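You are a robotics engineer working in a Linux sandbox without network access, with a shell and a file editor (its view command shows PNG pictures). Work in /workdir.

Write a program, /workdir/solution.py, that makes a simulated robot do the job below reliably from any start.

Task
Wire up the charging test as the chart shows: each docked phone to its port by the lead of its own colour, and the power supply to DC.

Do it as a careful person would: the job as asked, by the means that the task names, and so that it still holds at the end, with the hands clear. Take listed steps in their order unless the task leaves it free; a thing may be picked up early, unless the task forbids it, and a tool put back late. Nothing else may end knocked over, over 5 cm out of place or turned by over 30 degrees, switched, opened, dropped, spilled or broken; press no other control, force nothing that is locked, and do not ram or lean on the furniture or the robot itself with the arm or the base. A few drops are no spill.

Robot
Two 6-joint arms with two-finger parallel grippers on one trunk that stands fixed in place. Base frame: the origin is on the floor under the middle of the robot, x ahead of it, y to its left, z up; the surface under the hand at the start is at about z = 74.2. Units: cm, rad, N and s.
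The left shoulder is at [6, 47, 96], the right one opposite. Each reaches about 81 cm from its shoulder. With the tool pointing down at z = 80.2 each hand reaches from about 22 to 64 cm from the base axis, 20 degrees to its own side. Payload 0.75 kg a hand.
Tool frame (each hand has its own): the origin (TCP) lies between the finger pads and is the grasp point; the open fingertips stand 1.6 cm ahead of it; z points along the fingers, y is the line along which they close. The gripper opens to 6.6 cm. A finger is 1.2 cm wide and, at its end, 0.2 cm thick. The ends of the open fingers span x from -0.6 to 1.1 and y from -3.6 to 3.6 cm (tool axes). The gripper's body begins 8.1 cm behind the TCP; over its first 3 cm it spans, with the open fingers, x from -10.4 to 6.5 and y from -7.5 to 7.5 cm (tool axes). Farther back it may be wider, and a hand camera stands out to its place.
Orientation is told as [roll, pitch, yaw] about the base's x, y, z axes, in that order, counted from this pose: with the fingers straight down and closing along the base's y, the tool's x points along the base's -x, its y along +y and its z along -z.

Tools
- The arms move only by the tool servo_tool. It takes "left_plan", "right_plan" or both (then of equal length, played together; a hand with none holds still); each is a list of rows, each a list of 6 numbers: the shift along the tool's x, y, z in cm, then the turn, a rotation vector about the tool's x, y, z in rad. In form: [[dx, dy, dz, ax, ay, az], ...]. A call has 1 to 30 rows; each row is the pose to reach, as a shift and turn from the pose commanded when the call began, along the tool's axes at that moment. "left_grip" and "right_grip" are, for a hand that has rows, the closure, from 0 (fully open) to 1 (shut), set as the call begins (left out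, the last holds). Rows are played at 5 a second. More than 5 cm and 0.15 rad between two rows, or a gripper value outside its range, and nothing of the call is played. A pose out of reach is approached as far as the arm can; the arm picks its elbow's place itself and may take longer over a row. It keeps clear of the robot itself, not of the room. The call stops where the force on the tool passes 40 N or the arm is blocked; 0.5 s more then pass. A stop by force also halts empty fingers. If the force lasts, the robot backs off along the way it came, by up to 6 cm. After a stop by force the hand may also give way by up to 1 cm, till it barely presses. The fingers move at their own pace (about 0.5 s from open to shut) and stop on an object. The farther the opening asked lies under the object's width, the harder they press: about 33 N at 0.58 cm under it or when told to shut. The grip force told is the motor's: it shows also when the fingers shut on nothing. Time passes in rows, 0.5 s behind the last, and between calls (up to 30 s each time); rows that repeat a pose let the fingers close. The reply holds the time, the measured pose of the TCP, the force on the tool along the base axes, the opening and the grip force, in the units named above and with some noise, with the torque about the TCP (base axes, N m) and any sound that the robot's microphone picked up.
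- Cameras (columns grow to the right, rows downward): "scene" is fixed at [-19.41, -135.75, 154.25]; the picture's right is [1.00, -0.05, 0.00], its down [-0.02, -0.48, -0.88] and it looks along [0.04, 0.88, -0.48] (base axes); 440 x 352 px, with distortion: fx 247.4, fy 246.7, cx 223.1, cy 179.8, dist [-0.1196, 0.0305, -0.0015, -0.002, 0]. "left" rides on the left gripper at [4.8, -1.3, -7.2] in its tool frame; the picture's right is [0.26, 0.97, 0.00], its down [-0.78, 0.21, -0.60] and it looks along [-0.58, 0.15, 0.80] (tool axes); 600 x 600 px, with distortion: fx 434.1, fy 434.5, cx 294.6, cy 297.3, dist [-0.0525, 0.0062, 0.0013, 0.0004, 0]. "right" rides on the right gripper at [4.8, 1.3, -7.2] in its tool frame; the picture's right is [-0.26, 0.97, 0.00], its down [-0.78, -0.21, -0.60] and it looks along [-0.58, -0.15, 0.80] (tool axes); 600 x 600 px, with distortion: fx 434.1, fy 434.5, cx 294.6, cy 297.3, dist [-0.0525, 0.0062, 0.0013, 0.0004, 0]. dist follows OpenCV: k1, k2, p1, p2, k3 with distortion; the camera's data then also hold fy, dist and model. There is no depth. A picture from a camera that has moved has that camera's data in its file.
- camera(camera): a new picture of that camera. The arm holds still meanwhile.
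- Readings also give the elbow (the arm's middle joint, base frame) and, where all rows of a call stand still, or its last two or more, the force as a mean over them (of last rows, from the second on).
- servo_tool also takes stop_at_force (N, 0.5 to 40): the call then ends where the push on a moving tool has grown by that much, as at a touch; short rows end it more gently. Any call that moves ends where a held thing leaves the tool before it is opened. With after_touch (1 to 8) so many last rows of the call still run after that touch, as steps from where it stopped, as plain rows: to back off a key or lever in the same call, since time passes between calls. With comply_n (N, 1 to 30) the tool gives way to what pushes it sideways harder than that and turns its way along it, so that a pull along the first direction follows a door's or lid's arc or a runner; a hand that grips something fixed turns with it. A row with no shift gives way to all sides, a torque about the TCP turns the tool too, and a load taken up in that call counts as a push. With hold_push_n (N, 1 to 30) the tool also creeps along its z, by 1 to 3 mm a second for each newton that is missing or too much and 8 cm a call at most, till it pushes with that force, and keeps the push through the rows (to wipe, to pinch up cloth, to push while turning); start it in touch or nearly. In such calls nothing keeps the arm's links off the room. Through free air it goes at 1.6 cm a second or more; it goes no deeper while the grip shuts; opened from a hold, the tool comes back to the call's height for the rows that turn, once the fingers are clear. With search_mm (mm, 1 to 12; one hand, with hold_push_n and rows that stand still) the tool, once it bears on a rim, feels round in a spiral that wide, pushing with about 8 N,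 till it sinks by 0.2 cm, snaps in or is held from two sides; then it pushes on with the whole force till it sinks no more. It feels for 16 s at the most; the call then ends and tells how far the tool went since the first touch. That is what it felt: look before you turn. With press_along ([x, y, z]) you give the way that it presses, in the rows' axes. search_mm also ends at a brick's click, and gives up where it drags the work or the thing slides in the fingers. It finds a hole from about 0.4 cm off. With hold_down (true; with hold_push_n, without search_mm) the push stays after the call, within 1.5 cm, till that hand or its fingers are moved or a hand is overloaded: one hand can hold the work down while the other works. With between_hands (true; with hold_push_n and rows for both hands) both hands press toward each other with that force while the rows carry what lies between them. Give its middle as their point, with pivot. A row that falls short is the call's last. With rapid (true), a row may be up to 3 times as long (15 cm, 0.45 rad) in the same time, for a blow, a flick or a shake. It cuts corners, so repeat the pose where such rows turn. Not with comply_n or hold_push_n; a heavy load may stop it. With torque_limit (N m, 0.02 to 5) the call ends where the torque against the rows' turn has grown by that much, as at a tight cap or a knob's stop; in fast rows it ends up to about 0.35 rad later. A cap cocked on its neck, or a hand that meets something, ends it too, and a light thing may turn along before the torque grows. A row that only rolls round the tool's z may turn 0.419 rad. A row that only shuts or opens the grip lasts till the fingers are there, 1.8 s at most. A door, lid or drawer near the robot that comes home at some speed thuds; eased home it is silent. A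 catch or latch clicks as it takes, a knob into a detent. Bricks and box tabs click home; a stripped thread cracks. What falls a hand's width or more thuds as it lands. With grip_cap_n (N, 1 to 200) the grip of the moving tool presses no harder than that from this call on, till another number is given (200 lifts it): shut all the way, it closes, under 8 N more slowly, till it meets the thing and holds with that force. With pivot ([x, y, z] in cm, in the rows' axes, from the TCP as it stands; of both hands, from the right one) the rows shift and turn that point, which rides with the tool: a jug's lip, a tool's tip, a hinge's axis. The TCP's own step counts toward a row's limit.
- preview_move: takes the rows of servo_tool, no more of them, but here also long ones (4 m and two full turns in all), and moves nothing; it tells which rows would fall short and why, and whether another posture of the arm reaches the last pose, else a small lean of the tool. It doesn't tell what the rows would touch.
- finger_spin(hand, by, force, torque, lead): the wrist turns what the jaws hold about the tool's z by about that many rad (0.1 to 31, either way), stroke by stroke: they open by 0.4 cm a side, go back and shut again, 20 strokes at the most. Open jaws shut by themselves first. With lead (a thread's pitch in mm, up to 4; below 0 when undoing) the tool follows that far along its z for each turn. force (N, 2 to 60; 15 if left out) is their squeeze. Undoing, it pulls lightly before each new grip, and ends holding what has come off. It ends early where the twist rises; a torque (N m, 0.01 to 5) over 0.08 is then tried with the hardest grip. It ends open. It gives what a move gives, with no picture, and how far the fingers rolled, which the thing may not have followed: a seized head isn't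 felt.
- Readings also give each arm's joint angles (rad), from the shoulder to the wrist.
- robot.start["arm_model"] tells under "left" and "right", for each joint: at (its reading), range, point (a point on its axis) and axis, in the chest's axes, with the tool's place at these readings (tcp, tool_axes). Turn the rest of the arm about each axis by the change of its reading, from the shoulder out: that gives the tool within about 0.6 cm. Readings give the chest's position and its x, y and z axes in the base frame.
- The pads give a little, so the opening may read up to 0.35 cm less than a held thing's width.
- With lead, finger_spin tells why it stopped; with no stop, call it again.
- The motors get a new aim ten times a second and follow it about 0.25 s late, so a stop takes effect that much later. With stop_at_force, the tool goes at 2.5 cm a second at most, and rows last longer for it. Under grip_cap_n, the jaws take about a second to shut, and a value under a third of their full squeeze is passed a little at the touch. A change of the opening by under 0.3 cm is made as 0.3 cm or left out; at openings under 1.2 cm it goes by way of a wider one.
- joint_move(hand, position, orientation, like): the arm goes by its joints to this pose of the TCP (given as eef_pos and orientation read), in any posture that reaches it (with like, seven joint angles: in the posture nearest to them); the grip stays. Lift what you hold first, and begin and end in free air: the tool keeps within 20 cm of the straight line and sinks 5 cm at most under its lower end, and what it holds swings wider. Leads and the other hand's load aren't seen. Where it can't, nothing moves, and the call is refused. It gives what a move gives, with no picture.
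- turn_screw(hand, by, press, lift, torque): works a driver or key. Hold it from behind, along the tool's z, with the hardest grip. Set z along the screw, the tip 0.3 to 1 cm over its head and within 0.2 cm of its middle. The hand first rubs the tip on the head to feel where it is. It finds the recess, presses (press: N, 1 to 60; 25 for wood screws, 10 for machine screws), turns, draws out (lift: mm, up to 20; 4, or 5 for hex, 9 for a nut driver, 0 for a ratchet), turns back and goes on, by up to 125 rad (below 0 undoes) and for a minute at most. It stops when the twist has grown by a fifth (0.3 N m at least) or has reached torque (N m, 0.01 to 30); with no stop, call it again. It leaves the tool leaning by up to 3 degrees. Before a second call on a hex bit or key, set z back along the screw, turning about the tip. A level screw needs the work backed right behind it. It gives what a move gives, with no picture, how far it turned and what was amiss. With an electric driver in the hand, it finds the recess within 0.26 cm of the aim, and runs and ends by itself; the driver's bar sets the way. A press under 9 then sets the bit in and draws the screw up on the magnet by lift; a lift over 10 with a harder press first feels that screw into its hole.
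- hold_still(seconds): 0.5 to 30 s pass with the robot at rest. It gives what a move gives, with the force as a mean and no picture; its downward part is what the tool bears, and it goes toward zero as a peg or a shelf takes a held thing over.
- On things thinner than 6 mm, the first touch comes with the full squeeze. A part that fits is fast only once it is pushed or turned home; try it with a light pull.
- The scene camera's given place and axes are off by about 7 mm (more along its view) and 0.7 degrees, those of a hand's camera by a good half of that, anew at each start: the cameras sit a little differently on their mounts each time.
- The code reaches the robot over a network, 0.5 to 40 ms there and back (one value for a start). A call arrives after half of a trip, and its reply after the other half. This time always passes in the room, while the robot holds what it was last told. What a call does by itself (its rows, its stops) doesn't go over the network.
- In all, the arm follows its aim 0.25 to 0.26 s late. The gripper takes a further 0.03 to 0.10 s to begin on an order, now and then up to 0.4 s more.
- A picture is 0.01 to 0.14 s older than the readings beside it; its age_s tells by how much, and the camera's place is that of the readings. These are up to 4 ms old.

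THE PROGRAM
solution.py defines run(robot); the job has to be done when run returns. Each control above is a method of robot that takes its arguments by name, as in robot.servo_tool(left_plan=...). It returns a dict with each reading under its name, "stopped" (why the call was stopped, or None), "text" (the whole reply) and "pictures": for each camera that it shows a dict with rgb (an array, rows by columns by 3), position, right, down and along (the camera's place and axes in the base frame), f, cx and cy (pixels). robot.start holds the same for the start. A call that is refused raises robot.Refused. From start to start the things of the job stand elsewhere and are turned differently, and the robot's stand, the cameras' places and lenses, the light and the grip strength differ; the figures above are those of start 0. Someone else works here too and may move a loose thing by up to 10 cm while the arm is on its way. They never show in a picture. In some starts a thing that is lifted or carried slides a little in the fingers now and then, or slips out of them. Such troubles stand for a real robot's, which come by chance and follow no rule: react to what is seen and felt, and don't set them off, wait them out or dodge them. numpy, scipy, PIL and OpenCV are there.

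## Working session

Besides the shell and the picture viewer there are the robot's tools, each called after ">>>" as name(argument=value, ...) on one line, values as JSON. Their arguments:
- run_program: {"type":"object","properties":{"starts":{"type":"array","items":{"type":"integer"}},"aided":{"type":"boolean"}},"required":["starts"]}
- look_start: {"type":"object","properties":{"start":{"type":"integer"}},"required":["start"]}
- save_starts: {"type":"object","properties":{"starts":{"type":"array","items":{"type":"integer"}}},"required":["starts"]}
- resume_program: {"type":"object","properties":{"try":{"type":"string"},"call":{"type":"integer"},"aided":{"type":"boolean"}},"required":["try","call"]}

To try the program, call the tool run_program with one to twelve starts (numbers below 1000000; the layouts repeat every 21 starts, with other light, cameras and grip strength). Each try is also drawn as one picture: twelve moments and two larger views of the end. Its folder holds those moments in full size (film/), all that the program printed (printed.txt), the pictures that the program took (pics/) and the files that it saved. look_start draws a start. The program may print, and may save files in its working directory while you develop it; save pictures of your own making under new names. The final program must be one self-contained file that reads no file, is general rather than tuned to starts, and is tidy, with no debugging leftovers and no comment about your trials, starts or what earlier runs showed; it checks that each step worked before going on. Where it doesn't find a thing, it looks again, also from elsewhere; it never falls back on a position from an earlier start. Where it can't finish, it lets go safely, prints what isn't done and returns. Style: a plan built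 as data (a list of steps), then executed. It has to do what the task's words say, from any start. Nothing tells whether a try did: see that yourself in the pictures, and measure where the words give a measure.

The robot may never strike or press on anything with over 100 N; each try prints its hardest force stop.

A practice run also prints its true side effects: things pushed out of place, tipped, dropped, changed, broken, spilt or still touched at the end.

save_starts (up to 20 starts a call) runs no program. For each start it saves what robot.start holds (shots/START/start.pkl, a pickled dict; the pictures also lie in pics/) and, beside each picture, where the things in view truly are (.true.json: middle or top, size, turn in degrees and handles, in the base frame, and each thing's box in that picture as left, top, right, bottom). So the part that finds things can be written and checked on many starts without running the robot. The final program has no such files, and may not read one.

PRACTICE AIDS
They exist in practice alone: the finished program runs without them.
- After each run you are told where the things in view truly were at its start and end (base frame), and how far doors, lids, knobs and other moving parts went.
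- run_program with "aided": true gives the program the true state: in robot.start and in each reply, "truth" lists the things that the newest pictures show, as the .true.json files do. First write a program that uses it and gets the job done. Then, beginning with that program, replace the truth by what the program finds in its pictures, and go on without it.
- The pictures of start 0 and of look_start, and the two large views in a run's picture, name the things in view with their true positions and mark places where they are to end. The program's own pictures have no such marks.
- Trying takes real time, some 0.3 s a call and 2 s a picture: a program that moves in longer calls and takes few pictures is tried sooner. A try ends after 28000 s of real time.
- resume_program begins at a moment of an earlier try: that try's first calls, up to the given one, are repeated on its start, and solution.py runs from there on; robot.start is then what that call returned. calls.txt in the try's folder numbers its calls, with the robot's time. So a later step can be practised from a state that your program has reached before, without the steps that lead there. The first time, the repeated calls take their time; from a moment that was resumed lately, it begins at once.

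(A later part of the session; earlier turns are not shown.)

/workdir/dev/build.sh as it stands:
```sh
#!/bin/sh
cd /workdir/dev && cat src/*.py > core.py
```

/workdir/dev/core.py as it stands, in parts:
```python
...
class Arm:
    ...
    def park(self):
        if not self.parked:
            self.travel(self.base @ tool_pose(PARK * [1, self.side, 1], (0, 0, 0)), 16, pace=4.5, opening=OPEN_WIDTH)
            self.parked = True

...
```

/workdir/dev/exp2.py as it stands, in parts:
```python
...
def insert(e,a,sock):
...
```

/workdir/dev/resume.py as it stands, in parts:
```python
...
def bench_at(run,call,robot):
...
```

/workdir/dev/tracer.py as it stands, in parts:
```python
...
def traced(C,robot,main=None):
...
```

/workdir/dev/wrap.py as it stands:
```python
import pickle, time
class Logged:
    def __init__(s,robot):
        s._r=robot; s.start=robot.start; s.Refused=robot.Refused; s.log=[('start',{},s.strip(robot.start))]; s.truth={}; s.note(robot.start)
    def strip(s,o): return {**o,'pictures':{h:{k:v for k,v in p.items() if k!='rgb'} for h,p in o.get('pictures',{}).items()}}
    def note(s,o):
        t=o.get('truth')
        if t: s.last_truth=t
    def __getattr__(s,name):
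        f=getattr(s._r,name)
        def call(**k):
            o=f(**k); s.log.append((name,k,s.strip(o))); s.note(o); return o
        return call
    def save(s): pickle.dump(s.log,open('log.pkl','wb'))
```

```bash
cd /workdir/dev; cat src/6_plugs.py; cat resume.py
```

```text
# ---------------------------------------------------------------------- plugs

@dataclass(frozen=True)
class Kind:
    """A plug's body by its half sizes and corner radius, and its metal tip's length and half width."""
    half: tuple
    radius: float
    tip: float
    blade: float


KINDS = {"slim": Kind((1.295, 0.638, 0.388), 0.24, 0.6, 0.42),
         "wide": Kind((1.345, 0.836, 0.436), 0.24, 0.9, 0.6),
         "round": Kind((1.41, 0.56, 0.5), 0.2, 1.0, 0.27)}
SLEEVE = ((0.0, 0.345), (0.85, 0.25))
SURE, FAINT = 0.55, 0.3
NOSE_DOWN, ON_EDGE = (22 * DEG, 0), (0, 90 * DEG)
ROLLS = np.arange(-60, 91, 30) * DEG


def hull_samples(view, points, spacing):
    """Points along the outline of a convex cloud, their outward normals, and the outline."""
    pixels = np.float32(view.pixels(points))
    order = cv2.convexHull(pixels, returnPoints=False).ravel()
    order = np.r_[order, order[0]]
    run = np.r_[0, np.cumsum(np.linalg.norm(np.diff(pixels[order], axis=0), axis=1))]
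    stops = np.linspace(0, run[-1], int(np.clip(run[-1] / spacing, 12, 120)), endpoint=False)
    samples = np.transpose([np.interp(stops, run, points[order, axis]) for axis in range(3)])
    sides = np.diff(pixels[order], axis=0)[np.minimum(np.searchsorted(run, stops, "right"), len(run) - 1) - 1]
    return samples, unit(sides)[:, ::-1] * [1, -1], pixels[order]


def depth_inside(outline, pixels):
    return np.array([cv2.pointPolygonTest(outline, (float(u), float(v)), True) for u, v in pixels])


class Plug:
    """One sort of plug: its colour, its kind, and the silhouette of its body and sleeve."""

    def __init__(self, colour, name):
        self.colour, self.name = colour, name
        self.kind = kind = KINDS[name]
        self.key = colour if colour in HUES else "light"
        self.nose = frame((kind.half[0] + kind.tip) * X)
        round_off = unit(grid(*[[0, 0.2, 0.42, 0.68, 1]] * 3)[1:]) * kind.radius
        corner = np.unique(round_off.round(4), axis=0) + kind.half - kind.radius
        self.body = (grid(*[[1, -1]] * 3)[:, None] * corner).reshape(-1, 3)
        turns = np.arange(24) * np.pi / 12
        circle = np.c_[0 * turns, np.cos(turns), np.sin(turns)]
        self.sleeve = np.vstack([radius * circle - (kind.half[0] + back) * X for back, radius in SLEEVE])

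    def __str__(self):
        return f"{self.colour} {self.name} plug"

    def fills(self, opening):
        """Whether fingers that read this opening hold it by its narrow sides."""
        return -0.25 < opening - 2 * self.kind.half[1] < 0.03

    def between(self, opening):
        """Its shape between fingers that read this opening: one that is nearly square may be held either way."""
        turned = copy.copy(self)
        turned.body = self.body[:, [0, 2, 1]]
        return turned if opening + 0.02 < sum(self.kind.half[1:]) else self

    def template(self, view, pose):
        """Weights that reward the silhouette and punish its surroundings, centred on the plug."""
        scale = view.focal[0] / pose[2, 3]
        reach = int(3.2 * scale)
        middle = view.pixels(pose[:3, 3]) - reach

        def filled(points):
            image = np.zeros((2 * reach + 1,) * 2, np.uint8)
            corners = np.int32(16 * (view.pixels(apply(pose, points)) - middle))
            return cv2.fillConvexPoly(image, cv2.convexHull(corners), 1, shift=4)

        body, sleeve = filled(self.body[::5]), filled(self.sleeve)
        cable = filled(grid([-self.kind.half[0] - 0.6, -4], [-0.6, 0.6], [-0.2, 0.2]))
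        away = cv2.distanceTransform(1 - (body | sleeve), cv2.DIST_L2, 3)
        around = (away > 0) & (away < 0.45 * scale) & (cable == 0)
        inside = body + 2.0 * (sleeve > body)
        return np.float32(inside / inside.sum() - around / around.sum())

    def covers(self, view, pose, mask):
        """How well its silhouette at this pose in camera axes matches a mask."""
        template = self.template(view, pose)
        return (template * cv2.getRectSubPix(np.float32(mask), template.shape, view.pixels(pose[:3, 3]))).sum()

    def shine(self, view, pose):
        """How much lighter the metal tip is than the ground on its lighter side."""
        along = self.kind.half[0] + self.kind.tip * np.array([0.5, 0.65, 0.8])
        points = grid(np.array([-1, 0, 1]) * (self.kind.blade + 0.25), along, [0.1])[:, [1, 0, 2]]
        left, tip, right = sample(view.light, view.pixels(apply(pose, points))).reshape(3, 3).mean(1)
        return tip - max(left, right)

    def shows(self, view, pose):
        """The share of its body, at this pose in rig axes, that has its colour in the view."""
        points = apply(pose, grid(np.linspace(-1, 1, 9), np.linspace(-0.35, 0.35, 5), [0.1]))
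        return view.at(lead_mask(view, self.colour), points).mean()

    def outline(self, view, pose):
        body, body_normals, body_line = hull_samples(view, apply(pose, self.body), 3)
        sleeve, sleeve_normals, sleeve_line = hull_samples(view, apply(pose, self.sleeve), 3)
        across = np.abs(sleeve_normals @ unit(np.diff(view.pixels(apply(pose, [-X, X])), axis=0)[0])) < 0.4
        points, normals = np.vstack([body, sleeve]), np.vstack([body_normals, sleeve_normals])
        seen = np.r_[depth_inside(sleeve_line, view.pixels(body)) < -3,
                     across & (depth_inside(body_line, view.pixels(sleeve)) < -3)]
        pixels = view.pixels(points)
        seen &= ((pixels > 4) & (pixels < view.size - 5)).all(1) & (sample(view.clear, pixels) > 0.5)
        return points[seen], normals[seen] * (-1 if self.key in HUES else 1), np.full(seen.sum(), STEP)


def refine(view, shape, guess, cov, wide=False):
    """A plug's pose in camera axes, its covariance, and the share of its outline that was found."""
    found = fit(view, shape, guess, cov, search_edges(view, shape, guess, cov) if wide else None)
    return found.pose, np.linalg.inv(0.3 * found.info + np.linalg.inv(cov)), found.support


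@dataclass
class Sighting:
    """A plug seen lying on the mat."""
    plug: Plug
    pose: np.ndarray
    score: float

    @property
    def place(self):
        return self.pose[:3, 3]

    @property
    def level(self):
        """The pose of the plug laid flat where it is."""
        return lying(self.plug, self.place, heading(self.pose))

    @property
    def pitch(self):
        return -np.arcsin(self.pose[2, 0])

    @property
    def roll(self):
        """How far it is rolled from lying on either broad face."""
        return wrap(2 * np.arctan2(self.pose[2, 1], self.pose[2, 2])) / 2

    @property
    def stance(self):
        """The pose with any roll or slight pitch left out."""
        return frame(self.place, heading(self.pose) * Z) @ frame(turn=self.pitch * ramp(abs(self.pitch), 0.1, 0.2) * Y)

    def gone_from(self, view):
        """Whether the view plainly shows its place, and nothing of it there."""
        near = np.linalg.norm(view.camera[:3, 3] - self.place) < 40
        in_sight = near and view.at(view.clear, apply(self.pose, self.plug.body[::20])).min() > 0.5
        return in_sight and self.plug.shows(view, self.pose) < 0.1


def find_again(view, seen, cov=None):
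    """A plug in a close view, and its covariance in camera axes, given that of an earlier close view if any.

    A twisted lead may hold its plug at any roll.
    """
    plug, to_camera = seen.plug, inv(view.camera)
    masked, mask = view.without_foreign(plug.colour), lead_mask(view, plug.colour)
    upright, doubt = to_camera @ seen.stance, 0.4 if cov is None else 0.08
    usual = spread(upright, [doubt, doubt, 0.05, 0.04, 0.04, 0.06]) + (0 if cov is None else cov)
    fits = [refine(masked, plug, to_camera @ seen.pose, usual, wide=True)]
    if fits[0][2] < 0.68:
        loose, poses = usual + spread(upright, [0, 0, 0.15, 0.25, 0.2, 0.1]), [seen.pose]
        if cov is None and plug.colour in HUES:
            poses += [lying(plug, seen.place, heading(seen.pose), seen.pitch, roll) for roll in ROLLS]
        fits += [refine(masked, plug, to_camera @ pose, loose, wide=True) for pose in poses]
    pose, found_cov, support = max(fits, key=lambda found: found[2] + plug.covers(view, found[0], mask))
    if support > 0.45:
        return Sighting(plug, view.camera @ pose, support), found_cov
    if plug.shows(view, seen.pose) < 0.2:
        raise Trouble("it is not where it was seen")
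    return seen, usual


def find_in_seat(view, plug, seat):
    """A plug at or somewhat before its seat, found by the outline of its rear half."""
    view, home = view.without_foreign(plug.colour), inv(view.camera) @ seat
    front = view.pixels(apply(home, grid([-0.3, 3], [-1.5, 1.5], [-0.5, 0.5])))
    cv2.fillConvexPoly(view.clear, cv2.convexHull(np.int32(front)), 0)
    cov = spread(home, [0.12, 0.08, 0.04, 0.03, 0.04, 0.04])
    fits = [refine(view, plug, home @ frame(-gap * X), cov) for gap in np.arange(0, plug.kind.tip + 0.1, 0.2)]
    pose, _, support = max(fits, key=lambda found: found[2])
    if support < SURE:
        loose = spread(home @ plug.nose, [0.3, 0.1, 0.1, 0.1, 0.15, 0.15])
        pose, _, support = refine(view, plug, home @ frame(-0.5 * X), loose, wide=True)
    return Sighting(plug, view.camera @ pose, support)


def lead_mask(view, colour, distance=None):
    """How surely each pixel belongs to a lead of this colour; black ones are told by their size, glints and all."""
    if colour in HUES:
        return view.colour(colour)
    light = cv2.GaussianBlur(view.light, (0, 0), 1)
    size = int(2.4 * view.focal[0] / (distance or view.camera[2, 3])) | 1
    coloured = view.coloured()
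    ground = cv2.morphologyEx(light - cv2.dilate(coloured, np.ones((3, 3))), cv2.MORPH_CLOSE, np.ones((size, size)))
    dark = ramp(ground - light, 0.3, 0.5)
    _, patches, stats, _ = cv2.connectedComponentsWithStats(np.uint8(dark < 0.2), connectivity=4)
    return np.maximum(dark, stats[patches, cv2.CC_STAT_AREA] < 0.5 * size ** 2) * (1 - coloured)


def on_plane(view, pixels, height):
    """Where the pixels' rays meet a level plane, and how deep in the picture that is."""
    rays = view.rays(pixels) @ view.camera[:3, :3].T
    depth = (height - view.camera[2, 3]) / np.minimum(rays[..., 2], -1e-3)
    return view.camera[:3, 3] + depth[..., None] * rays, depth


def lying(plug, place, yaw, pitch=0.0, roll=0.0):
    turn = Rotation.from_euler("xyz", [roll, pitch, yaw]).as_matrix()
    return frame((place[0], place[1], np.abs(turn[2]) @ plug.kind.half), turn)


def find_plugs(view, plugs, boxes, hints=()):
    """The plugs of one colour that lie on the mat in this view, clear of the boxes, best first."""
    colour = plugs[0].colour
    pixels = grid(np.arange(view.size[1]), np.arange(view.size[0]))[:, ::-1].reshape(*view.clear.shape, 2)
    places, depth = on_plane(view, pixels, 0.45)
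    scale = view.focal[0] / depth
    usable = (view.clear > 0) & (depth < 50) & (places[..., 0] < 4) & (np.abs(places[..., 1]) < 62)
    if not usable.any():
        return []
    mask = lead_mask(view, colour, np.percentile(depth[usable], 10)) * view.clear
    unsure = np.maximum(1 - view.clear, view.coloured())
    evidence = np.pad(np.maximum(mask, 0.4 * unsure), 300, constant_values=0.4).astype(np.float32)
    thick = cv2.distanceTransform(np.uint8(mask > 0.5), cv2.DIST_L2, 5) / scale
    peaks = np.argwhere((thick >= cv2.dilate(thick, np.ones((7, 7)))) & (thick > 0.32) & (thick < 1.3) & usable)
    seeds = places[tuple(peaks[np.argsort(-thick[tuple(peaks.T)])].T)]
    seeds = [hint for hint in hints if view.at(np.float32(usable), hint) > 0.5] + list(
        seeds[~behind(boxes, view.camera[:3, 3], seeds)])
    view, tried, found = view.without_foreign(colour), [], []
    for place in seeds:
        if len(tried) < 14 and all(np.linalg.norm(place - other) > 1.2 for other in tried):
            tried.append(place)
            flat = [match_plug(view, plug, place, evidence) for plug in plugs]
            top = max(sighting.score for sighting in flat)
            stances = (NOSE_DOWN, ON_EDGE) if colour in HUES and 0.15 < top < 0.8 else ()
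            odd = [match_plug(view, plug, place, evidence, *stance) for plug in plugs for stance in stances]
            found += flat + [sighting for sighting in odd if sighting.score > max(0.62, top + 0.1)]
    best = []
    for sighting in sorted(found, key=lambda sighting: -sighting.score):
        if sighting.score > FAINT and all(np.linalg.norm(sighting.place - other.place) > 2 for other in best):
            best.append(sighting)
    return best


def match_plug(view, plug, place, evidence, pitch=0.0, roll=0.0):
    """The best pose near a place for this plug, pitched and rolled about so: first by its area, then by its outline."""
    def trial(yaw):
        pose = inv(view.camera) @ lying(plug, place, yaw, pitch, roll)
        template, slide = plug.template(view, pose), int(1.2 * view.focal[0] / pose[2, 3])
        middle = np.round(view.pixels(pose[:3, 3])).astype(int)
        (left, top), (right, bottom) = (middle + 300 + sign * (len(template) // 2 + slide) for sign in (-1, 1))
        scores = cv2.matchTemplate(evidence[top:bottom + 1, left:right + 1], template, cv2.TM_CCORR)
        _, score, _, at = cv2.minMaxLoc(scores)
        return score, yaw, tuple(middle + at - slide)

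    coarse = max(trial(yaw) for yaw in np.arange(-180, 180, 20) * DEG)
    area, yaw, pixel = max(coarse, *(trial(coarse[1] + turn * DEG) for turn in (-7, 7)))
    height = lying(plug, place, 0, pitch, roll)[2, 3]
    pose = lying(plug, on_plane(view, np.array(pixel), height)[0], yaw, pitch, roll)
    if area < 0.3:
        return Sighting(plug, pose, 0.0)
    guess = inv(view.camera) @ pose
    upright = inv(view.camera) @ frame(pose[:3, 3], yaw * Z)
    cov = spread(upright, [0.2, 0.2, 0.08, 0.25 if roll else 0.05, 0.13 if pitch else 0.05, 0.1])
    seen, _, support = refine(view, plug, guess, cov)
    tip = 0.85 if pitch or roll else 0.75 + 0.25 * ramp(plug.shine(view, seen), 0.03, 0.15)
    return Sighting(plug, view.camera @ seen, area * min(support / 0.7, 1.05) * tip)


def trace_lead(view, sighting):
    """Poses along the lead behind a lying plug, in the plug's axes, and how surely it shows at each."""
    plug, turns = sighting.plug, np.linspace(-0.2, 0.2, 9)
    mask = lead_mask(view, plug.colour) * view.clear
    evidence = cv2.GaussianBlur(np.maximum(mask, 0.3 * view.foreign(plug.colour)), (0, 0), 2)
    yaws, scores = np.zeros((1, 1)), np.zeros(1)
    for _ in range(20):
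        turn = np.tile(turns, len(yaws))
        yaws = np.repeat(yaws, len(turns), axis=0)
        yaws = np.c_[yaws, yaws[:, -1] + turn]
        strides = -0.5 * np.dstack([np.cos(yaws), np.sin(yaws), 0 * yaws])[:, 1:]
        points = np.cumsum(strides, axis=1) - plug.kind.half[0] * X
        ground = apply(sighting.level, points) * [1, 1, 0.6]
        scores = np.repeat(scores, len(turns)) + view.at(evidence, ground[:, -1]) - 5 * turn ** 2
        keep = np.argsort(-scores)[:400]
        yaws, scores = yaws[keep], scores[keep]
    spots = [frame(point, yaw * Z) for point, yaw in zip(points[keep[0]], yaws[0, 1:])]
    return spots, view.at(mask, ground[keep[0]])


"""Builds a Bench for a resumed try from an earlier try's log; calibrates by a new survey."""
from dbg import *
import core as C
def bench_at(run,call,robot):
    log=pickle.load(open(f'/workdir/runs/{run}/log.pkl','rb'))
    st={**log[0][2],'pictures':{h:{**log[0][2]['pictures'][h],'rgb':np.full((600,600,3),90,np.uint8)} for h in HANDS}}
    b=C.Bench(Fake(st)); aim={a.name:a.chain.forward(a.joints)[0] for a in b.arms}
    for i,(name,k,o) in enumerate(log[:call+1]):
        if name=='servo_tool':
            for a in b.arms:
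                if a.name+'_plan' in k:
                    a.read(o); aim[a.name]=a.chain.forward(a.joints)[0] if o['stopped'] else aim[a.name]@untwist(np.array(k[a.name+'_plan'][-1]))
    R=[r for r in pickle.load(open(f'/workdir/runs/{run}/rec.pkl','rb')) if r['i']<=call][-1]['rig']
    c=b.calibration; c.expected[:4]=c.state[:4]=np.r_[R[:3,3],heading(R)]; c.prior[:4,:4]=np.diag(np.array([1,1,.3,.02])**-2.); c.solve()
    b.robot=Fake(st)
    for a in b.arms: a.robot=robot; a.aim=a.chain.inverse(aim[a.name],a.joints); a.snapped=False
    for a in b.arms: a.park()
    phones=b.survey(); b.robot=robot
    leads,power=C.wiring(phones,dict(red='2',green='4',yellow='1',blue='3'))
    return b,{**{s.plug.colour[0]+s.plug.name[0]:s for s in leads},'DC':power[0],'ly':power[1]}
```

```bash
cd /workdir/dev; cat lg.sh sm.sh odd.sh; W=170 sh lg.sh 037_start78 600 760 | tail -60; cat tracer.py
```

```text
#!/bin/sh
# lg.sh RUN [from to]: compact log
awk -v a=${2:-0} -v b=${3:-99999} '$1>=a && $1<=b' /workdir/runs/$1*/out.txt | grep -v "   fit\|heard snap\|rows" | sed 's/  */ /g; s/ plug//g; s/np.float64//g' | cut -c1-${W:-170}
#!/bin/sh
# sm.sh RUN: one line per step
for d in /workdir/runs/$1*; do echo "## $(basename $d) $(tail -1 $d/out.txt | awk '{print $1}') calls"; python3 - $d/out.txt <<'P'
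import sys,re
line='';last={}
for l in open(sys.argv[1]):
    w=l.split()
    if len(w)<2: continue
    if w[1]=='==':
        if line: print(line)
        line=f'{w[0]} {w[3][:3]}.{w[4][:4]}:'
    elif w[1]=='pick':
        n=[float(x) for x in re.findall(r'-?\d+\.?\d*',l[l.index('spot'):])]
        line+=f" [{w[2][0]}{w[4]}{' cord%.0f'%n[0] if n[0]<-1 else '' if n[0]==.6 else ' s%.1f'%n[0]}{' g' if n[2]==.35 else ''}{' drag%.0f'%n[3] if n[3] else ''} {n[4]:.0f},{n[5]:.0f},{n[9]:.0f}]"
    elif w[1]=='lower': n=[float(x) for x in re.findall(r'-?\d+\.?\d*',l[l.index('['):])]; line+=f'>{n[0]:.0f},{n[1]:.0f},{n[5]:.0f}'
    elif w[1]=='approach' and w[2]=='False': line+=' a!'+''.join(w[3:8]).split(']')[0][1:] if 0 else ' a!'
    elif w[1]=='push': line+=' P'+w[-1].split(':')[0] if w[2]=='True' else ' pFAIL'
    elif w[1]=='STOP': line+=f' STOP@{w[0]}'
    elif w[1]=='heard' and w[2]!='snap': line+=f" <{' '.join(w[2:])}@{w[0]}>"
    elif w[1]=='ABANDON': line+=' ABANDON'
    elif w[1]=='!!': line+=f" !!{w[0]}:{l.split(': ')[-1].strip() if ': ' in l else l[7:].strip()}"
    elif w[1] in('seat','SEAT?'):
        n=[float(x) for x in re.findall(r'-?\d+\.?\d*',l[l.index('['):])]
        if n[3]>.5:
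            d=(n[0]**2+n[1]**2+n[2]**2)**.5; last[w[2][:3]+w[3][0]+(str(len(last)>8 and 0) if 0 else '')]=d
            if d>.22: line+=f' ?{w[2][:3]}.{w[3][0]}{d:.2f}@{w[0]}'
    elif 'Traceback' in l: line+=' TRACEBACK'
print(line); print('final',*[f'{k}{v:.2f}' for k,v in last.items()])
P
done
#!/bin/sh
# odd.sh RUN: only the steps with something unusual
sh sm.sh $1 | awk '/^##/{printf "%s%s",(n++?"\n":""),$2; next} /^final/{m=0; for(i=2;i<=NF;i++){v=substr($i,5)+0; if(v>m)m=v}; printf " | max %s",m; next} {c=gsub(/\[/,"["); if(c>2||/!|STOP|FAIL|<|TRACE|ABANDON|P2[357]/) printf "\n   %s",$0}'; echo
 603 gripped 1.1 [-0.07 0.07 -0.02 -0.77 1.32 0.3 ]
 618 approach True [ 0. 0.01 -0.04] slack 4.4
 628 push True 4:0.18,0.02,-0.04 8:0.30,0.04,-0.06 12:0.39,0.07,-0.07 15:0.56,0.02,-0.08 15:0.59,0.04,-0.09 17:0.59,0.04,-0.09 19:0.61,0.04,-0.09 21:0.72,0.05,-0.08 21:0.
 632 seat black round [ 0.01 -0.01 0. ] 0.74
 632 == STEP black round into the supply
 634 seen black round 1.3 -28.6 -169 (0.41) black round -17.2 -33.9 -81 (0.34)
 634 pick right tilt 30 spot [0.6 0. ] gap 0.7 drag 0.0 [-17.17 -33.91 1.56 -1.06 -2.22 -81.28]
 643 gripped 0.99 [ 0.01 -0.08 0.07 -2.41 -2.34 -0.36]
 657 approach True [-0.02 -0.03 -0.02] slack 15.7
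 660 push False 4:0.31,-0.16,0.26 8:0.57,-0.22,0.34 8:0.54,-0.25,0.32
 675 approach True [ 0.12 -0.04 0.04] slack 14.8
 678 push False 4:0.46,-0.29,0.27 8:0.65,-0.26,0.37 8:0.64,-0.32,0.30
 693 approach True [ 0.06 -0.06 0.09] slack 14.5
 696 push False 4:0.31,-0.28,0.20 8:0.69,-0.20,0.52 8:0.68,-0.19,0.47
 711 approach True [ 0.06 -0.04 -0.03] slack 14.1
 717 push False 4:0.53,-0.12,0.29 8:0.70,-0.10,0.16 12:0.73,-0.02,0.10 15:0.88,-0.01,0.19 15:1.70,0.01,0.81 15:1.69,0.02,0.81
 733 approach True [ 0.13 -0.01 0.01] slack 16.1
 735 push False 4:0.60,-0.25,0.32 4:0.59,-0.27,0.31
 737 ABANDON 0.99
 737 lower [-17.43 -32.23 1.9 ] [ 0. -30. -81.28] 0.99
 741 !! black round into the supply: it does not go in
 743 seen black round -17.4 -32.7 -83 (0.56) black round 1.6 -28.7 -177 (0.49)
 743 pick right tilt 30 spot [0.9 0. ] gap 0.7 drag 0.0 [-17.36 -32.67 0.57 -4.1 -0.93 -82.69]
 752 gripped 0.99 [-0.03 0.12 0.07 15.82 1.68 -0.73]
"""Development wrapper: runs core.run with a log."""
import sys; sys.path.insert(0,'/workdir/dev')
import pickle, builtins, time, traceback
import numpy as np
from scipy.spatial.transform import Rotation
from wrap import Logged
np.set_printoptions(precision=2,suppress=True,linewidth=200)
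def eul(T): return np.r_[T[:3,3],Rotation.from_matrix(T[:3,:3]).as_euler('xyz',True)]
def traced(C,robot,main=None):
    r=Logged(robot); OUT=open('out.txt','w'); REC=[]; S={'pic':0}
    def P(*a): builtins.print('%4d'%(len(r.log)-1),*a,file=OUT,flush=True)
    def both(*a): P('!!',*a); builtins.print(len(r.log)-1,*a)
    C.print=both; undo=[]
    def hook(obj,name,after=None,before=None):
        f=getattr(obj,name)
        def g(*a,**k):
            if before: before(*a,**k)
            o=f(*a,**k)
            if after: after(o,*a,**k)
            return o
        g.__name__=name; setattr(obj,name,g); undo.append((obj,name,f))
    def rig(o,c,arm,view):
        view.index=len(r.log)-1; S['cal']=c
        REC.append(dict(i=view.index,hand=arm.name,camera=view.camera,mount=arm.mount,width=arm.width,rig=c.rig,ok=o,fits=[],tag=S.get('tag','')))
    hook(C.Calibration,'see_rig',rig)
    def ref(o,view,plug,guess,cov,wide=False):
        if S.get('finding'): return
        REC[-1]['fits'].append((plug.colour,plug.name,guess,o[0],o[2]))
        P('   fit',plug,'wide' if wide else '',round(o[2],2),'moved',eul(C.inv(guess@plug.nose)@o[0]@plug.nose),'' if REC[-1]['ok'] else 'norig')
    hook(C,'refine',ref)
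    def found(o,view,plugs,*a):
        S['finding']=0
        for g in o[:3]: g.score>.3 and REC[-1]['fits'].append((g.plug.colour,g.plug.name,None,C.inv(view.camera)@g.pose,g.score))
        o=[g for g in o if g.score>(.3 if S.get('tag') else .55)]
        if o: P('  seen',*['%s %.1f %.1f %.0f (%.2f)'%(str(g.plug)[:-5],*g.pose[:2,3],C.heading(g.pose)*57.3,g.score) for g in o[:4]])
    hook(C,'find_plugs',found,lambda *a:S.update(finding=1))
    def con(b,step,*a,**k):
        S['tag']=str(step)
        if step not in b.home: P('== STEP',step)
    hook(C,'connect',None,con); hook(C,'lay_aside',None,con)
    hook(C,'pick_up',lambda o,b,g,s,*a:P('  gripped',g.arm.width,eul(g.tool@o)),lambda b,g,s,*a:P('  pick',g.arm.name,'tilt %.0f'%(g.tilt*57.3),'spot',g.spot[:2,3],'gap',g.gap,'drag %.1f'%g.drag,eul(s.pose)))
    hook(C,'make_plan',lambda o,b,p,c:P('PLAN',[a.__name__[0]+':'+str(s) for a,s in o if a.__name__!='review'],'rig',b.calibration.state[:4]))
    hook(C.Hold,'approach',lambda o,h,s:P('  approach',o,h.tip(s),'slack %.1f'%h.arm.slack(h.arm.pose)))
    def pb(h,s): S['push']=(h,s); S['trail']=[]
    def pa(o,h,s): S['push']=None; P('  push',h.arm.snapped,' '.join(S['trail']))
    hook(C.Hold,'push',pa,pb)
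    def give(o,a,f,p): S['F']=f
    hook(C.Arm,'give',give)
    def gl(o,a,*x,**k):
        if S.get('push'): h,s=S['push']; S['trail'].append('%.0f%s:%.2f,%.2f,%.2f'%(S['F'][0],'%+.0f'%S['F'][1] if abs(S['F'][1])>.5 else '',*h.tip(s)))
    hook(C.Arm,'glide',gl)
    def pl(o,a,*x,**k):
        rep=r.log[-1][2]
        if rep['stopped']: P('  STOP',rep['stopped'][:100])
        if rep.get('heard'): P('  heard',rep['heard'])
        ex=[l[:150] for l in rep['text'].split('\n') if not l.startswith(('left','right','t:','chest','stop','heard'))]
        if ex: P('  note',ex)
    hook(C.Arm,'play',pl)
    hook(C,'lower',None,lambda a,g,*x:P('  lower',g[:3,3],C.tool_angles(g)*57.3,a.width))
    hook(C,'abandon',None,lambda b,g,*a:P('  ABANDON',g.arm.width))
    def seat(o,v,plug,seat):
        S['finding']=0; REC[-1]['fits'].append((plug.colour,plug.name,None,C.inv(v.camera)@o.pose,o.score)); d=o.place-seat[:3,3]
        P('   seat' if o.score>.6 and np.linalg.norm(d)<.18 else '  SEAT?',plug,d,round(o.score,2))
    hook(C,'find_in_seat',seat,lambda *a:S.update(finding=1))
    try: (main or C.run)(r)
    except Exception: P(traceback.format_exc()); raise
    finally:
        r.save(); pickle.dump(REC,open('rec.pkl','wb'))
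        for obj,name,f in undo: setattr(obj,name,f)
```

```bash
cd /workdir/dev; cat > mk.sh <<'EOF'
#!/bin/sh
# mk.sh RUN CALL "keys not home" "python statement(s)"
cat > /workdir/solution.py <<P
import sys; sys.path.insert(0,'/workdir/dev')
import core, tracer, resume
from core import *
def main(robot):
    b,S=resume.bench_at('$1',$2,robot)
    links=list(S.values()); leads=links[:8]
    b.home=[l for k,l in S.items() if k not in '$3'.split()]
    for l in b.home: b.latched[l]=b.pops
    $4
    for a in b.arms: a.park()
    print('missing',[str(l) for l in links if l not in b.home])
def run(robot):
    tracer.traced(core,robot,main)
P
EOF
sh build.sh; sh mk.sh 037_start78 632 "ly" "core.connect(b,S['ly'])"; sh sm.sh 037_start70; sh sm.sh 037_start74; sh sm.sh 037_start79
```

```text
## 037_start70 1193 calls
18 bla.roun: [r30 -7,-23,-18]>-9,-35,-53
34 bla.roun: [r36 s0.2 -4,-15,-14]>-9,-28,-61
52 red.slim: [l30 -12,8,27] ABANDON>-14,7,27 !!74:it does not lie in the fingers as it should [l30 s0.2 -13,8,-4] ABANDON>-16,8,-4 !!99:it does not lie in the fingers as it should [l0 cord-4 drag6 -15,8,-17]>-21,14,-21 [l30 s0.2 -17,13,-13] pFAIL pFAIL P27
217 blu.slim: [l30 -5,3,-9]>-9,-17,-65 [r30 -9,-17,-66] P17
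272 red.wide: [l22 -9,-1,-44] P15
310 blu.wide: [l30 -5,-9,28] P15
345 gre.wide: [l30 -14,16,-2] P15
382 yel.slim: [l10 cord-7 drag10 -9,22,22]>-25,20,37 [l36 -17,21,15] ABANDON>-19,21,15 !!419:it has slid too far in the fingers [l36 s0.2 -18,21,17] ABANDON>-21,20,17 !!441:it has slid too far in the fingers [l10 cord-2 -19,20,25]>-18,23,34 [l36 -15,23,34] ABANDON>-17,22,34 !!477:it has slid too far in the fingers [l36 s0.2 -16,23,37] a! a! ABANDON>-18,21,37 !!513:it has slid too far in the fingers [l36 s-0.2 -17,22,39] a! a! a! a! a! ABANDON>-19,20,39 !!567:it does not go in [l36 -17,21,42] a! a! a! a! ABANDON>-19,20,42 !!617:it has slid too far in the fingers
617 yel.wide: [l30 -8,12,32] pFAIL P19
667 gre.slim: !!692:it is nowhere to be seen
710 yel.slim: [l36 -18,20,55] a! a! a! a! a! ABANDON>-19,19,55 !!763:it does not go in [l36 s0.2 -18,19,64] a! P15
797 gre.slim: !!822:it is nowhere to be seen
842 gre.slim: !!868:it is nowhere to be seen ?blu.w0.60@881
888 gre.slim: !!914:it is nowhere to be seen ?blu.w0.60@929
936 bla.roun: [r36 -9,-29,-61] P17+2
972 bla.roun: [r30 -9,-35,-57] P15 ?bla.r0.41@1025 ?bla.r0.81@1027
1034 gre.slim: !!1060:it is nowhere to be seen ?bla.r0.41@1079
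1088 gre.slim: !!1114:it is nowhere to be seen ?bla.r0.61@1133 ?bla.r0.61@1135
1142 gre.slim: !!1168:it is nowhere to be seen !!1193:green slim plug into the green phone
final reds0.11 blus0.03 redw0.13 bluw0.18 grew0.10 yelw0.10 yels0.06 blar0.04
## 037_start74 769 calls
18 red.slim: [l22 -8,4,-20] P15
53 gre.slim: [l17 -19,27,8] P12
86 red.wide: [l30 -11,-4,-59] P15
121 blu.wide: [l30 -13,-17,-18] P19
157 gre.wide: [l30 drag4 -17,18,11] P15
195 blu.slim: [r12 -10,-8,-44] P17
233 yel.slim: [l12 -9,19,-23]>-15,-15,-75 [r22 -15,-12,-85] P15
288 yel.wide: [l10 cord-7 drag10 -11,9,54]>-23,-6,52 !!346:it is nowhere to be seen ?red.s0.31@348 ?red.s0.33@350 ?red.s0.29@352
361 red.slim: [l30 drag3 -1,23,9] <pop@372> P15
398 yel.wide: !!432:it is nowhere to be seen
443 yel.wide: !!478:it is nowhere to be seen
489 yel.wide: !!524:it is nowhere to be seen
535 bla.roun: [r30 -13,-23,12] P23+11
575 bla.roun: [r30 -10,-31,-48] P15
624 yel.wide: !!659:it is nowhere to be seen
672 yel.wide: !!707:it is nowhere to be seen
720 yel.wide: !!755:it is nowhere to be seen !!769:yellow wide plug into port 1
final reds0.04 gres0.16 redw0.04 bluw0.07 grew0.16 blus0.04 yels0.06 blar0.05
## 037_start79 719 calls
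18 bla.roun: [r30 -15,-25,9]>-16,-35,-30
34 bla.roun: [r30 -15,-16,12]>-15,-28,-30
50 blu.slim: [r30 -6,-9,8] P15
86 gre.slim: [l0 cord-8 drag6 -12,24,-28]>-22,33,-29 [l0 cord-2 drag7 -16,29,-38] !!120:the fingers did not close on it [l30 s-0.2 g drag5 -16,29,-53] P17
161 red.wide: [r22 -5,-14,21]>-10,6,70 [l22 -10,6,71] P15
214 gre.wide: [l0 cord-9 drag2 -16,16,-25]>-26,23,-34 [l10 cord-2 drag7 -21,18,-150] !!243:the fingers did not close on it [l36 -21,17,-132] P15
291 yel.slim: [l12 -6,23,-21]>-13,-7,-75 [r22 -13,-7,-85] P15
344 yel.wide: [l30 drag4 -7,13,35]>-9,4,-1 <pop@361> [l30 -9,5,33] P15
398 red.slim: [l30 s-0.2 g drag5 -9,-5,-43] P12
439 blu.wide: [r30 -5,-18,23] P15 ?yel.s0.31@487 ?yel.s0.53@489 ?yel.s0.33@491 ?yel.s0.41@493
493 gre.slim: !!498:no hand can get at it
498 yel.slim: [r30 drag3 -2,-14,-7] <pop@512> P15
552 gre.slim: !!555:no hand can get at it
568 gre.slim: !!571:no hand can get at it
584 bla.roun: [r30 -15,-28,-30] P15
619 bla.roun: [r30 g -16,-34,-72] P15
670 gre.slim: !!673:no hand can get at it
686 gre.slim: !!689:no hand can get at it
702 gre.slim: !!705:no hand can get at it !!719:green slim plug into the green phone
final blus0.08 gres0.06 redw0.13 grew0.05 yels0.03 yelw0.08 reds0.07 bluw0.05 blar0.01
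```

>>> resume_program(try="037_start78", call=632)

```text
start 78: the program ran to its end; ended at 954 s after 73 calls; force stops 0; side effects: none; picture: runs/038_start78/film.png
truly, at the start (base frame, cm): red lead middle [33.9, 7.2, 74.6]; red slim plug middle [45.7, 7.9, 74.6], turned -110.0 degrees; red wide plug middle [42.9, -0.6, 74.6], turned -109.0 degrees; green lead middle [29.0, 34.8, 74.4]; green slim plug middle [40.9, 34.9, 74.6], turned -111.0 degrees; green wide plug middle [37.7, 26.5, 74.6], turned -111.0 degrees; yellow lead middle [34.9, 15.5, 74.4]; yellow slim plug middle [43.9, 23.3, 74.6], turned -71.0 degrees; yellow wide plug middle [46.9, 14.8, 74.6], turned -71.0 degrees; blue lead middle [37.2, -16.0, 74.5]; blue slim plug middle [46.2, -8.7, 74.6], turned -67.0 degrees; blue wide plug middle [49.7, -17.0, 74.6], turned -67.0 degrees; black lead middle [30.5, -16.4, 74.1]; black round plug middle [42.5, -15.6, 74.7], turned -108.0 degrees; black round plug middle [39.6, -24.2, 74.7], turned -108.0 degrees; docked phone middle [57.9, 19.5, 77.6], turned -79.0 degrees
truly, at the end (base frame, cm): red lead middle [40.6, 14.3, 75.8]; red slim plug middle [48.3, 26.9, 77.6], turned -79.0 degrees; red wide plug middle [52.1, 7.2, 77.4], turned -79.0 degrees; green lead middle [41.3, 6.3, 75.9]; green slim plug middle [49.9, 17.9, 77.6], turned -74.0 degrees; yellow wide plug middle [51.2, 10.6, 77.4], turned 102.0 degrees; blue lead middle [48.8, -11.0, 76.8]; black lead middle [48.0, -16.5, 76.6]; black round plug middle [58.9, -29.1, 77.4], turned 101.0 degrees; short parts rest middle [34.5, 50.7, 74.8], turned -79.0 degrees; docked phone middle [56.2, 28.4, 77.6], turned -79.0 degrees; stripped phone frame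 middle [35.7, 73.9, 76.6], turned -79.0 degrees; freshly glued phone middle [60.3, -57.9, 76.1], turned -79.0 degrees; docked phone middle [57.9, 19.5, 77.6], turned -79.0 degrees
34 black round plug into the supply: it has slid too far in the fingers
missing []
```

```bash
cd /workdir/dev; awk '$1>=17' ../runs/038_start78/out.txt | sed 's/  */ /g' | cut -c1-200
```

```text
 19 == STEP black round plug into the supply
 21 seen black round -17.2 -34.0 -81 (0.73) black round 1.5 -28.6 -169 (0.39)
 21 pick right tilt 30 spot [0.6 0. ] gap 0.7 drag 0.0 [-17.22 -33.98 0.47 0.33 1.01 -81.44]
 23 fit black round plug wide 0.7 moved [ 0.31 -0.23 -0.06 -6.12 1.9 -0.2 ] norig
 25 fit black round plug wide 0.69 moved [ 0.18 0.07 -0.01 3.58 -1.2 0.99] norig
 29 gripped 0.99 [-0.19 0.34 -0.01 -1.69 1.8 0.49]
 30 fit black round plug 0.56 moved [-0.39 -0.1 0.12 1.39 -2.02 -0.48] norig
 30 fit black round plug wide 0.69 moved [-0.78 0.04 0.19 1.38 2.81 0.21] norig
 30 ABANDON 0.99
 30 lower [-17.47 -32.3 1.9 ] [ 0. -30. -81.44] 0.99
 34 !! black round plug into the supply: it has slid too far in the fingers
 36 seen black round -18.6 -31.2 -114 (0.84) black round 1.0 -28.7 -174 (0.43)
 36 pick right tilt 22 spot [0.9 0. ] gap 0.7 drag 0.0 [ -18.59 -31.16 0.57 -3.54 -0.24 -113.61]
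 38 fit black round plug wide 0.74 moved [ 0.1 -0.1 -0.09 3.78 2.63 -0.25] norig
 40 fit black round plug wide 0.72 moved [-0. 0.02 0.01 -0.16 -0.27 -0.06] norig
 44 gripped 1.1 [-0.16 -0.15 0.09 0.18 2.02 -0.17]
 45 fit black round plug 0.73 moved [-0.09 0.04 0.06 1.33 -0.11 0.73] norig
 47 fit black round plug 0.73 moved [ 0.05 -0.07 -0.03 -0.83 -0.66 -1.08] 
 50 fit black round plug 0.74 moved [ 0.05 -0.01 -0.01 -0.23 -1.09 0.07] 
 59 approach True [ 0.03 -0.01 0.02] slack 12.6
 67 heard snap
 68 push True 4:0.16,-0.04,-0.02 8:0.39,-0.04,-0.04 12:0.45,-0.06,-0.06 15:0.53,-0.03,-0.04 15:0.59,-0.02,-0.04 17:0.61,-0.02,-0.03 19:0.83,-0.02,-0.04 19:0.98,-0.04,-0.01 19:0.97,-0.04,-0.01
 72 seat black round plug [ 0. -0.01 0. ] 0.76
```

```bash
cd /workdir/dev; cat show.py; python3 show.py 038_start78 3 500 23 25 30
```

```text
"""show.py RUN cols size i j k...  : hand pictures with fits; 'a-b' for ranges; CROP=x0,y0,x1,y1"""
from dbg import *
import os
def recs(run):
    log,st,pic=load(run); R=pickle.load(open(f'/workdir/runs/{run}/rec.pkl','rb'))
    R=[r for r in R if (r['i'],r['hand']) in pic.has]
    def view(r):
        v=View(pic(r['i'],r['hand'])); v.camera=r['camera']; mask_fingers(v,inv(r['mount']),r['width'],6); return v
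    return log,st,R,view
if __name__=='__main__':
    run=glob.glob('/workdir/runs/'+sys.argv[1]+'*')[0].split('/')[-1]; log,st,R,view=recs(run); cols,size=map(int,sys.argv[2:4]); want=[]
    for a in sys.argv[4:]:
        lo,hi=map(int,(a.split('-')*2)[:2]); want+=[r for r in R if lo<=r['i']<=hi]
    ims=[]
    for r in want:
        v=view(r); im=bgr(v)
        if not os.environ.get('RAW'):
          for c,k,g,p,sup in r['fits']:
            v.clear[:]=1; draw(v,Plug(c,k),p,im,col=(255,0,255))
        if os.environ.get('CROP'): x0,y0,x1,y1=map(int,os.environ['CROP'].split(',')); im=im[y0:y1,x0:x1]
        im=cv2.resize(im,(size,size*im.shape[0]//im.shape[1]),interpolation=cv2.INTER_AREA if size<im.shape[1] else cv2.INTER_CUBIC)
        ims.append(label(im,f"{r['i']} {r['hand'][0]} "+' '.join('%.2f'%f[4] for f in r['fits'])))
    cv2.imwrite('/workdir/dev/z.png',mont(ims,cols)); print([r['i'] for r in want])
[23, 25, 30]
```

View /workdir/dev/z.png

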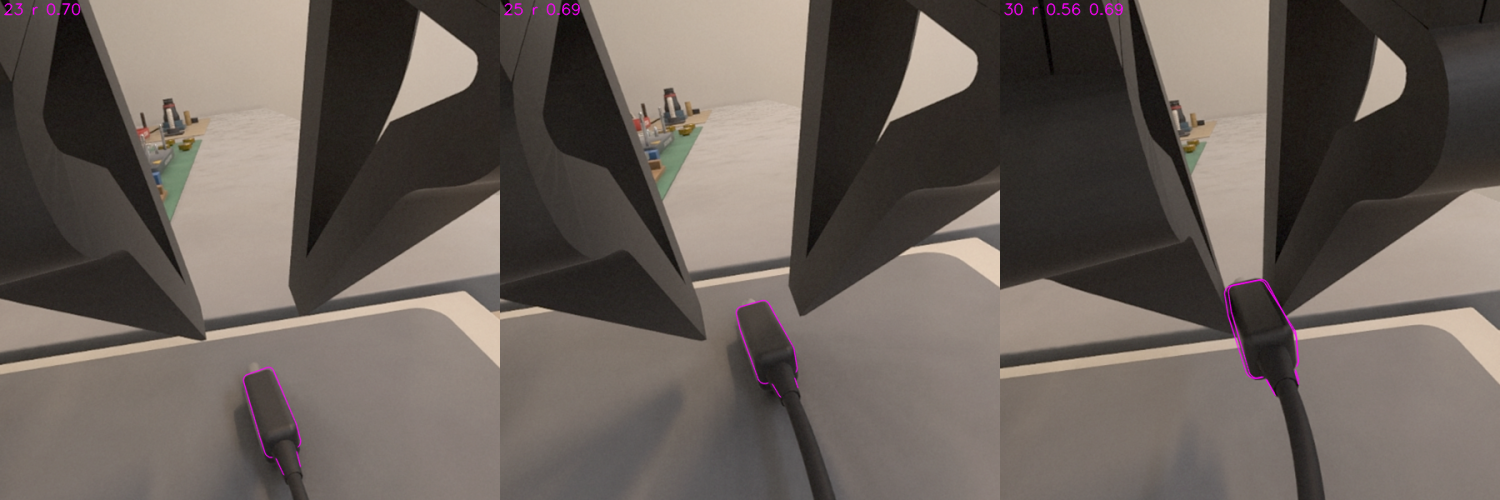

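```bash
cd /workdir/runs; ls 037_start70 037_start70/film; python3 - <<'E'
import cv2,glob,numpy as np
ims=[]
for s in (70,74,79):
    f=sorted(glob.glob(f'/workdir/runs/037_start{s}/film/*'))
    print([ (x.split('/')[-1], cv2.imread(x).shape) for x in f if x.endswith('png')][-3:])
E
```

```text
037_start70:
calls.txt
film
film.png
log.pkl
out.txt
pics
printed.txt
rec.pkl
solution.py

037_start70/film:
00_0s.png
01_52s.png
02_106s.png
03_150s.png
04_232s.png
05_356s.png
06_547s.png
07_720s.png
08_888s.png
09_1037s.png
10_1277s.png
11_1534s.png
[('09_1037s.png', (400, 640, 3)), ('10_1277s.png', (400, 640, 3)), ('11_1534s.png', (400, 640, 3))]
[('09_756s.png', (400, 640, 3)), ('10_883s.png', (400, 640, 3)), ('11_1025s.png', (400, 640, 3))]
[('09_720s.png', (400, 640, 3)), ('10_844s.png', (400, 640, 3)), ('11_962s.png', (400, 640, 3))]
```

View /workdir/runs/037_start70/film.png

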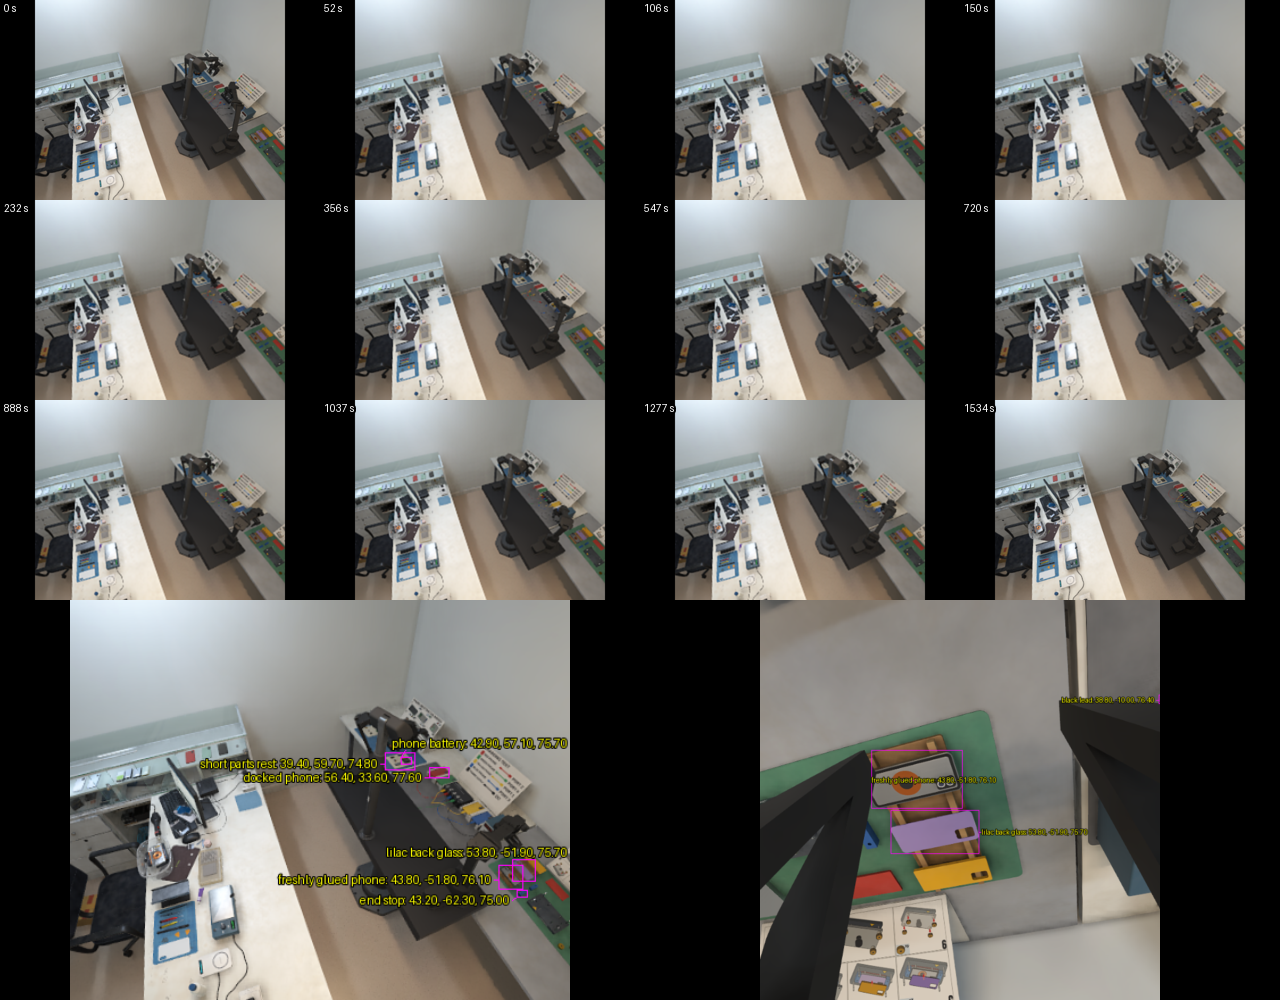

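```bash
cd /workdir/dev; W=200 sh lg.sh 037_start70 340 420; RAW=1 python3 show.py 037_start70 4 400 345-347 382-386 400-406 667-676
```

```text
 341 push True 4:0.18,0.14,-0.01 8:0.29,0.18,0.00 12:0.48,0.18,0.01 15:0.83,0.17,0.02 15:0.82,0.11,-0.01
 345 seat blue wide [-0.13 0.06 0.03] 0.75
 345 == STEP green wide into port 4
 347 seen green slim -14.9 25.0 10 (0.96) green wide -14.0 16.1 -2 (0.88)
 347 seen black round -0.2 15.6 93 (0.30)
 347 seen yellow wide -8.8 13.7 -4 (0.92) yellow slim -9.6 22.0 14 (0.81)
 347 pick left tilt 30 spot [0.6 0. ] gap 0.7 drag 0.0 [-14.03 16.11 0.51 0.32 0.1 -2. ]
 358 gripped 1.57 [-0.05 0.13 -0.22 1.88 -0.99 0.22]
 373 approach True [-0.02 -0.05 0.05] slack 9.7
 378 push True 4:0.02,-0.05,0.04 8:0.25,0.06,0.04 12:0.36,0.11,0.06 15:0.77,0.12,0.06 15:0.84,0.07,0.09
 382 seat green wide [-0.04 0.06 0.02] 0.73
 382 == STEP yellow slim into the yellow phone
 384 seen yellow wide -8.5 13.7 28 (0.97) yellow slim -8.9 22.1 22 (0.80)
 384 seen green slim -15.9 23.5 71 (0.42)
 386 pick left tilt 10 spot [-6.78 -0. ] gap 0.45 drag 9.8 [-8.9 22.07 0.39 0.37 0.35 22.35]
 399 gripped 0.22 [ 0.09 0.15 -0.2 0.57 0.54 0.19]
 399 lower [-25.16 20.19 1.79] [ 0. -10. 37.46] 0.22
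 405 seen yellow slim -17.4 21.2 15 (0.93)
 405 pick left tilt 36 spot [0.6 0. ] gap 0.7 drag 0.0 [-17.38 21.21 0.43 1.28 3.06 15.07]
 414 gripped 1.18 [ 0.04 0.06 0.04 -2.42 -0.74 -1.69]
 415 ABANDON 1.18
 415 lower [-19.16 20.74 1.89] [ 0. -36. 15.07] 1.18
 419 !! yellow slim into the yellow phone: it has slid too far in the fingers
[345, 347, 382, 384, 386, 405, 667, 669, 671, 673, 675]
```

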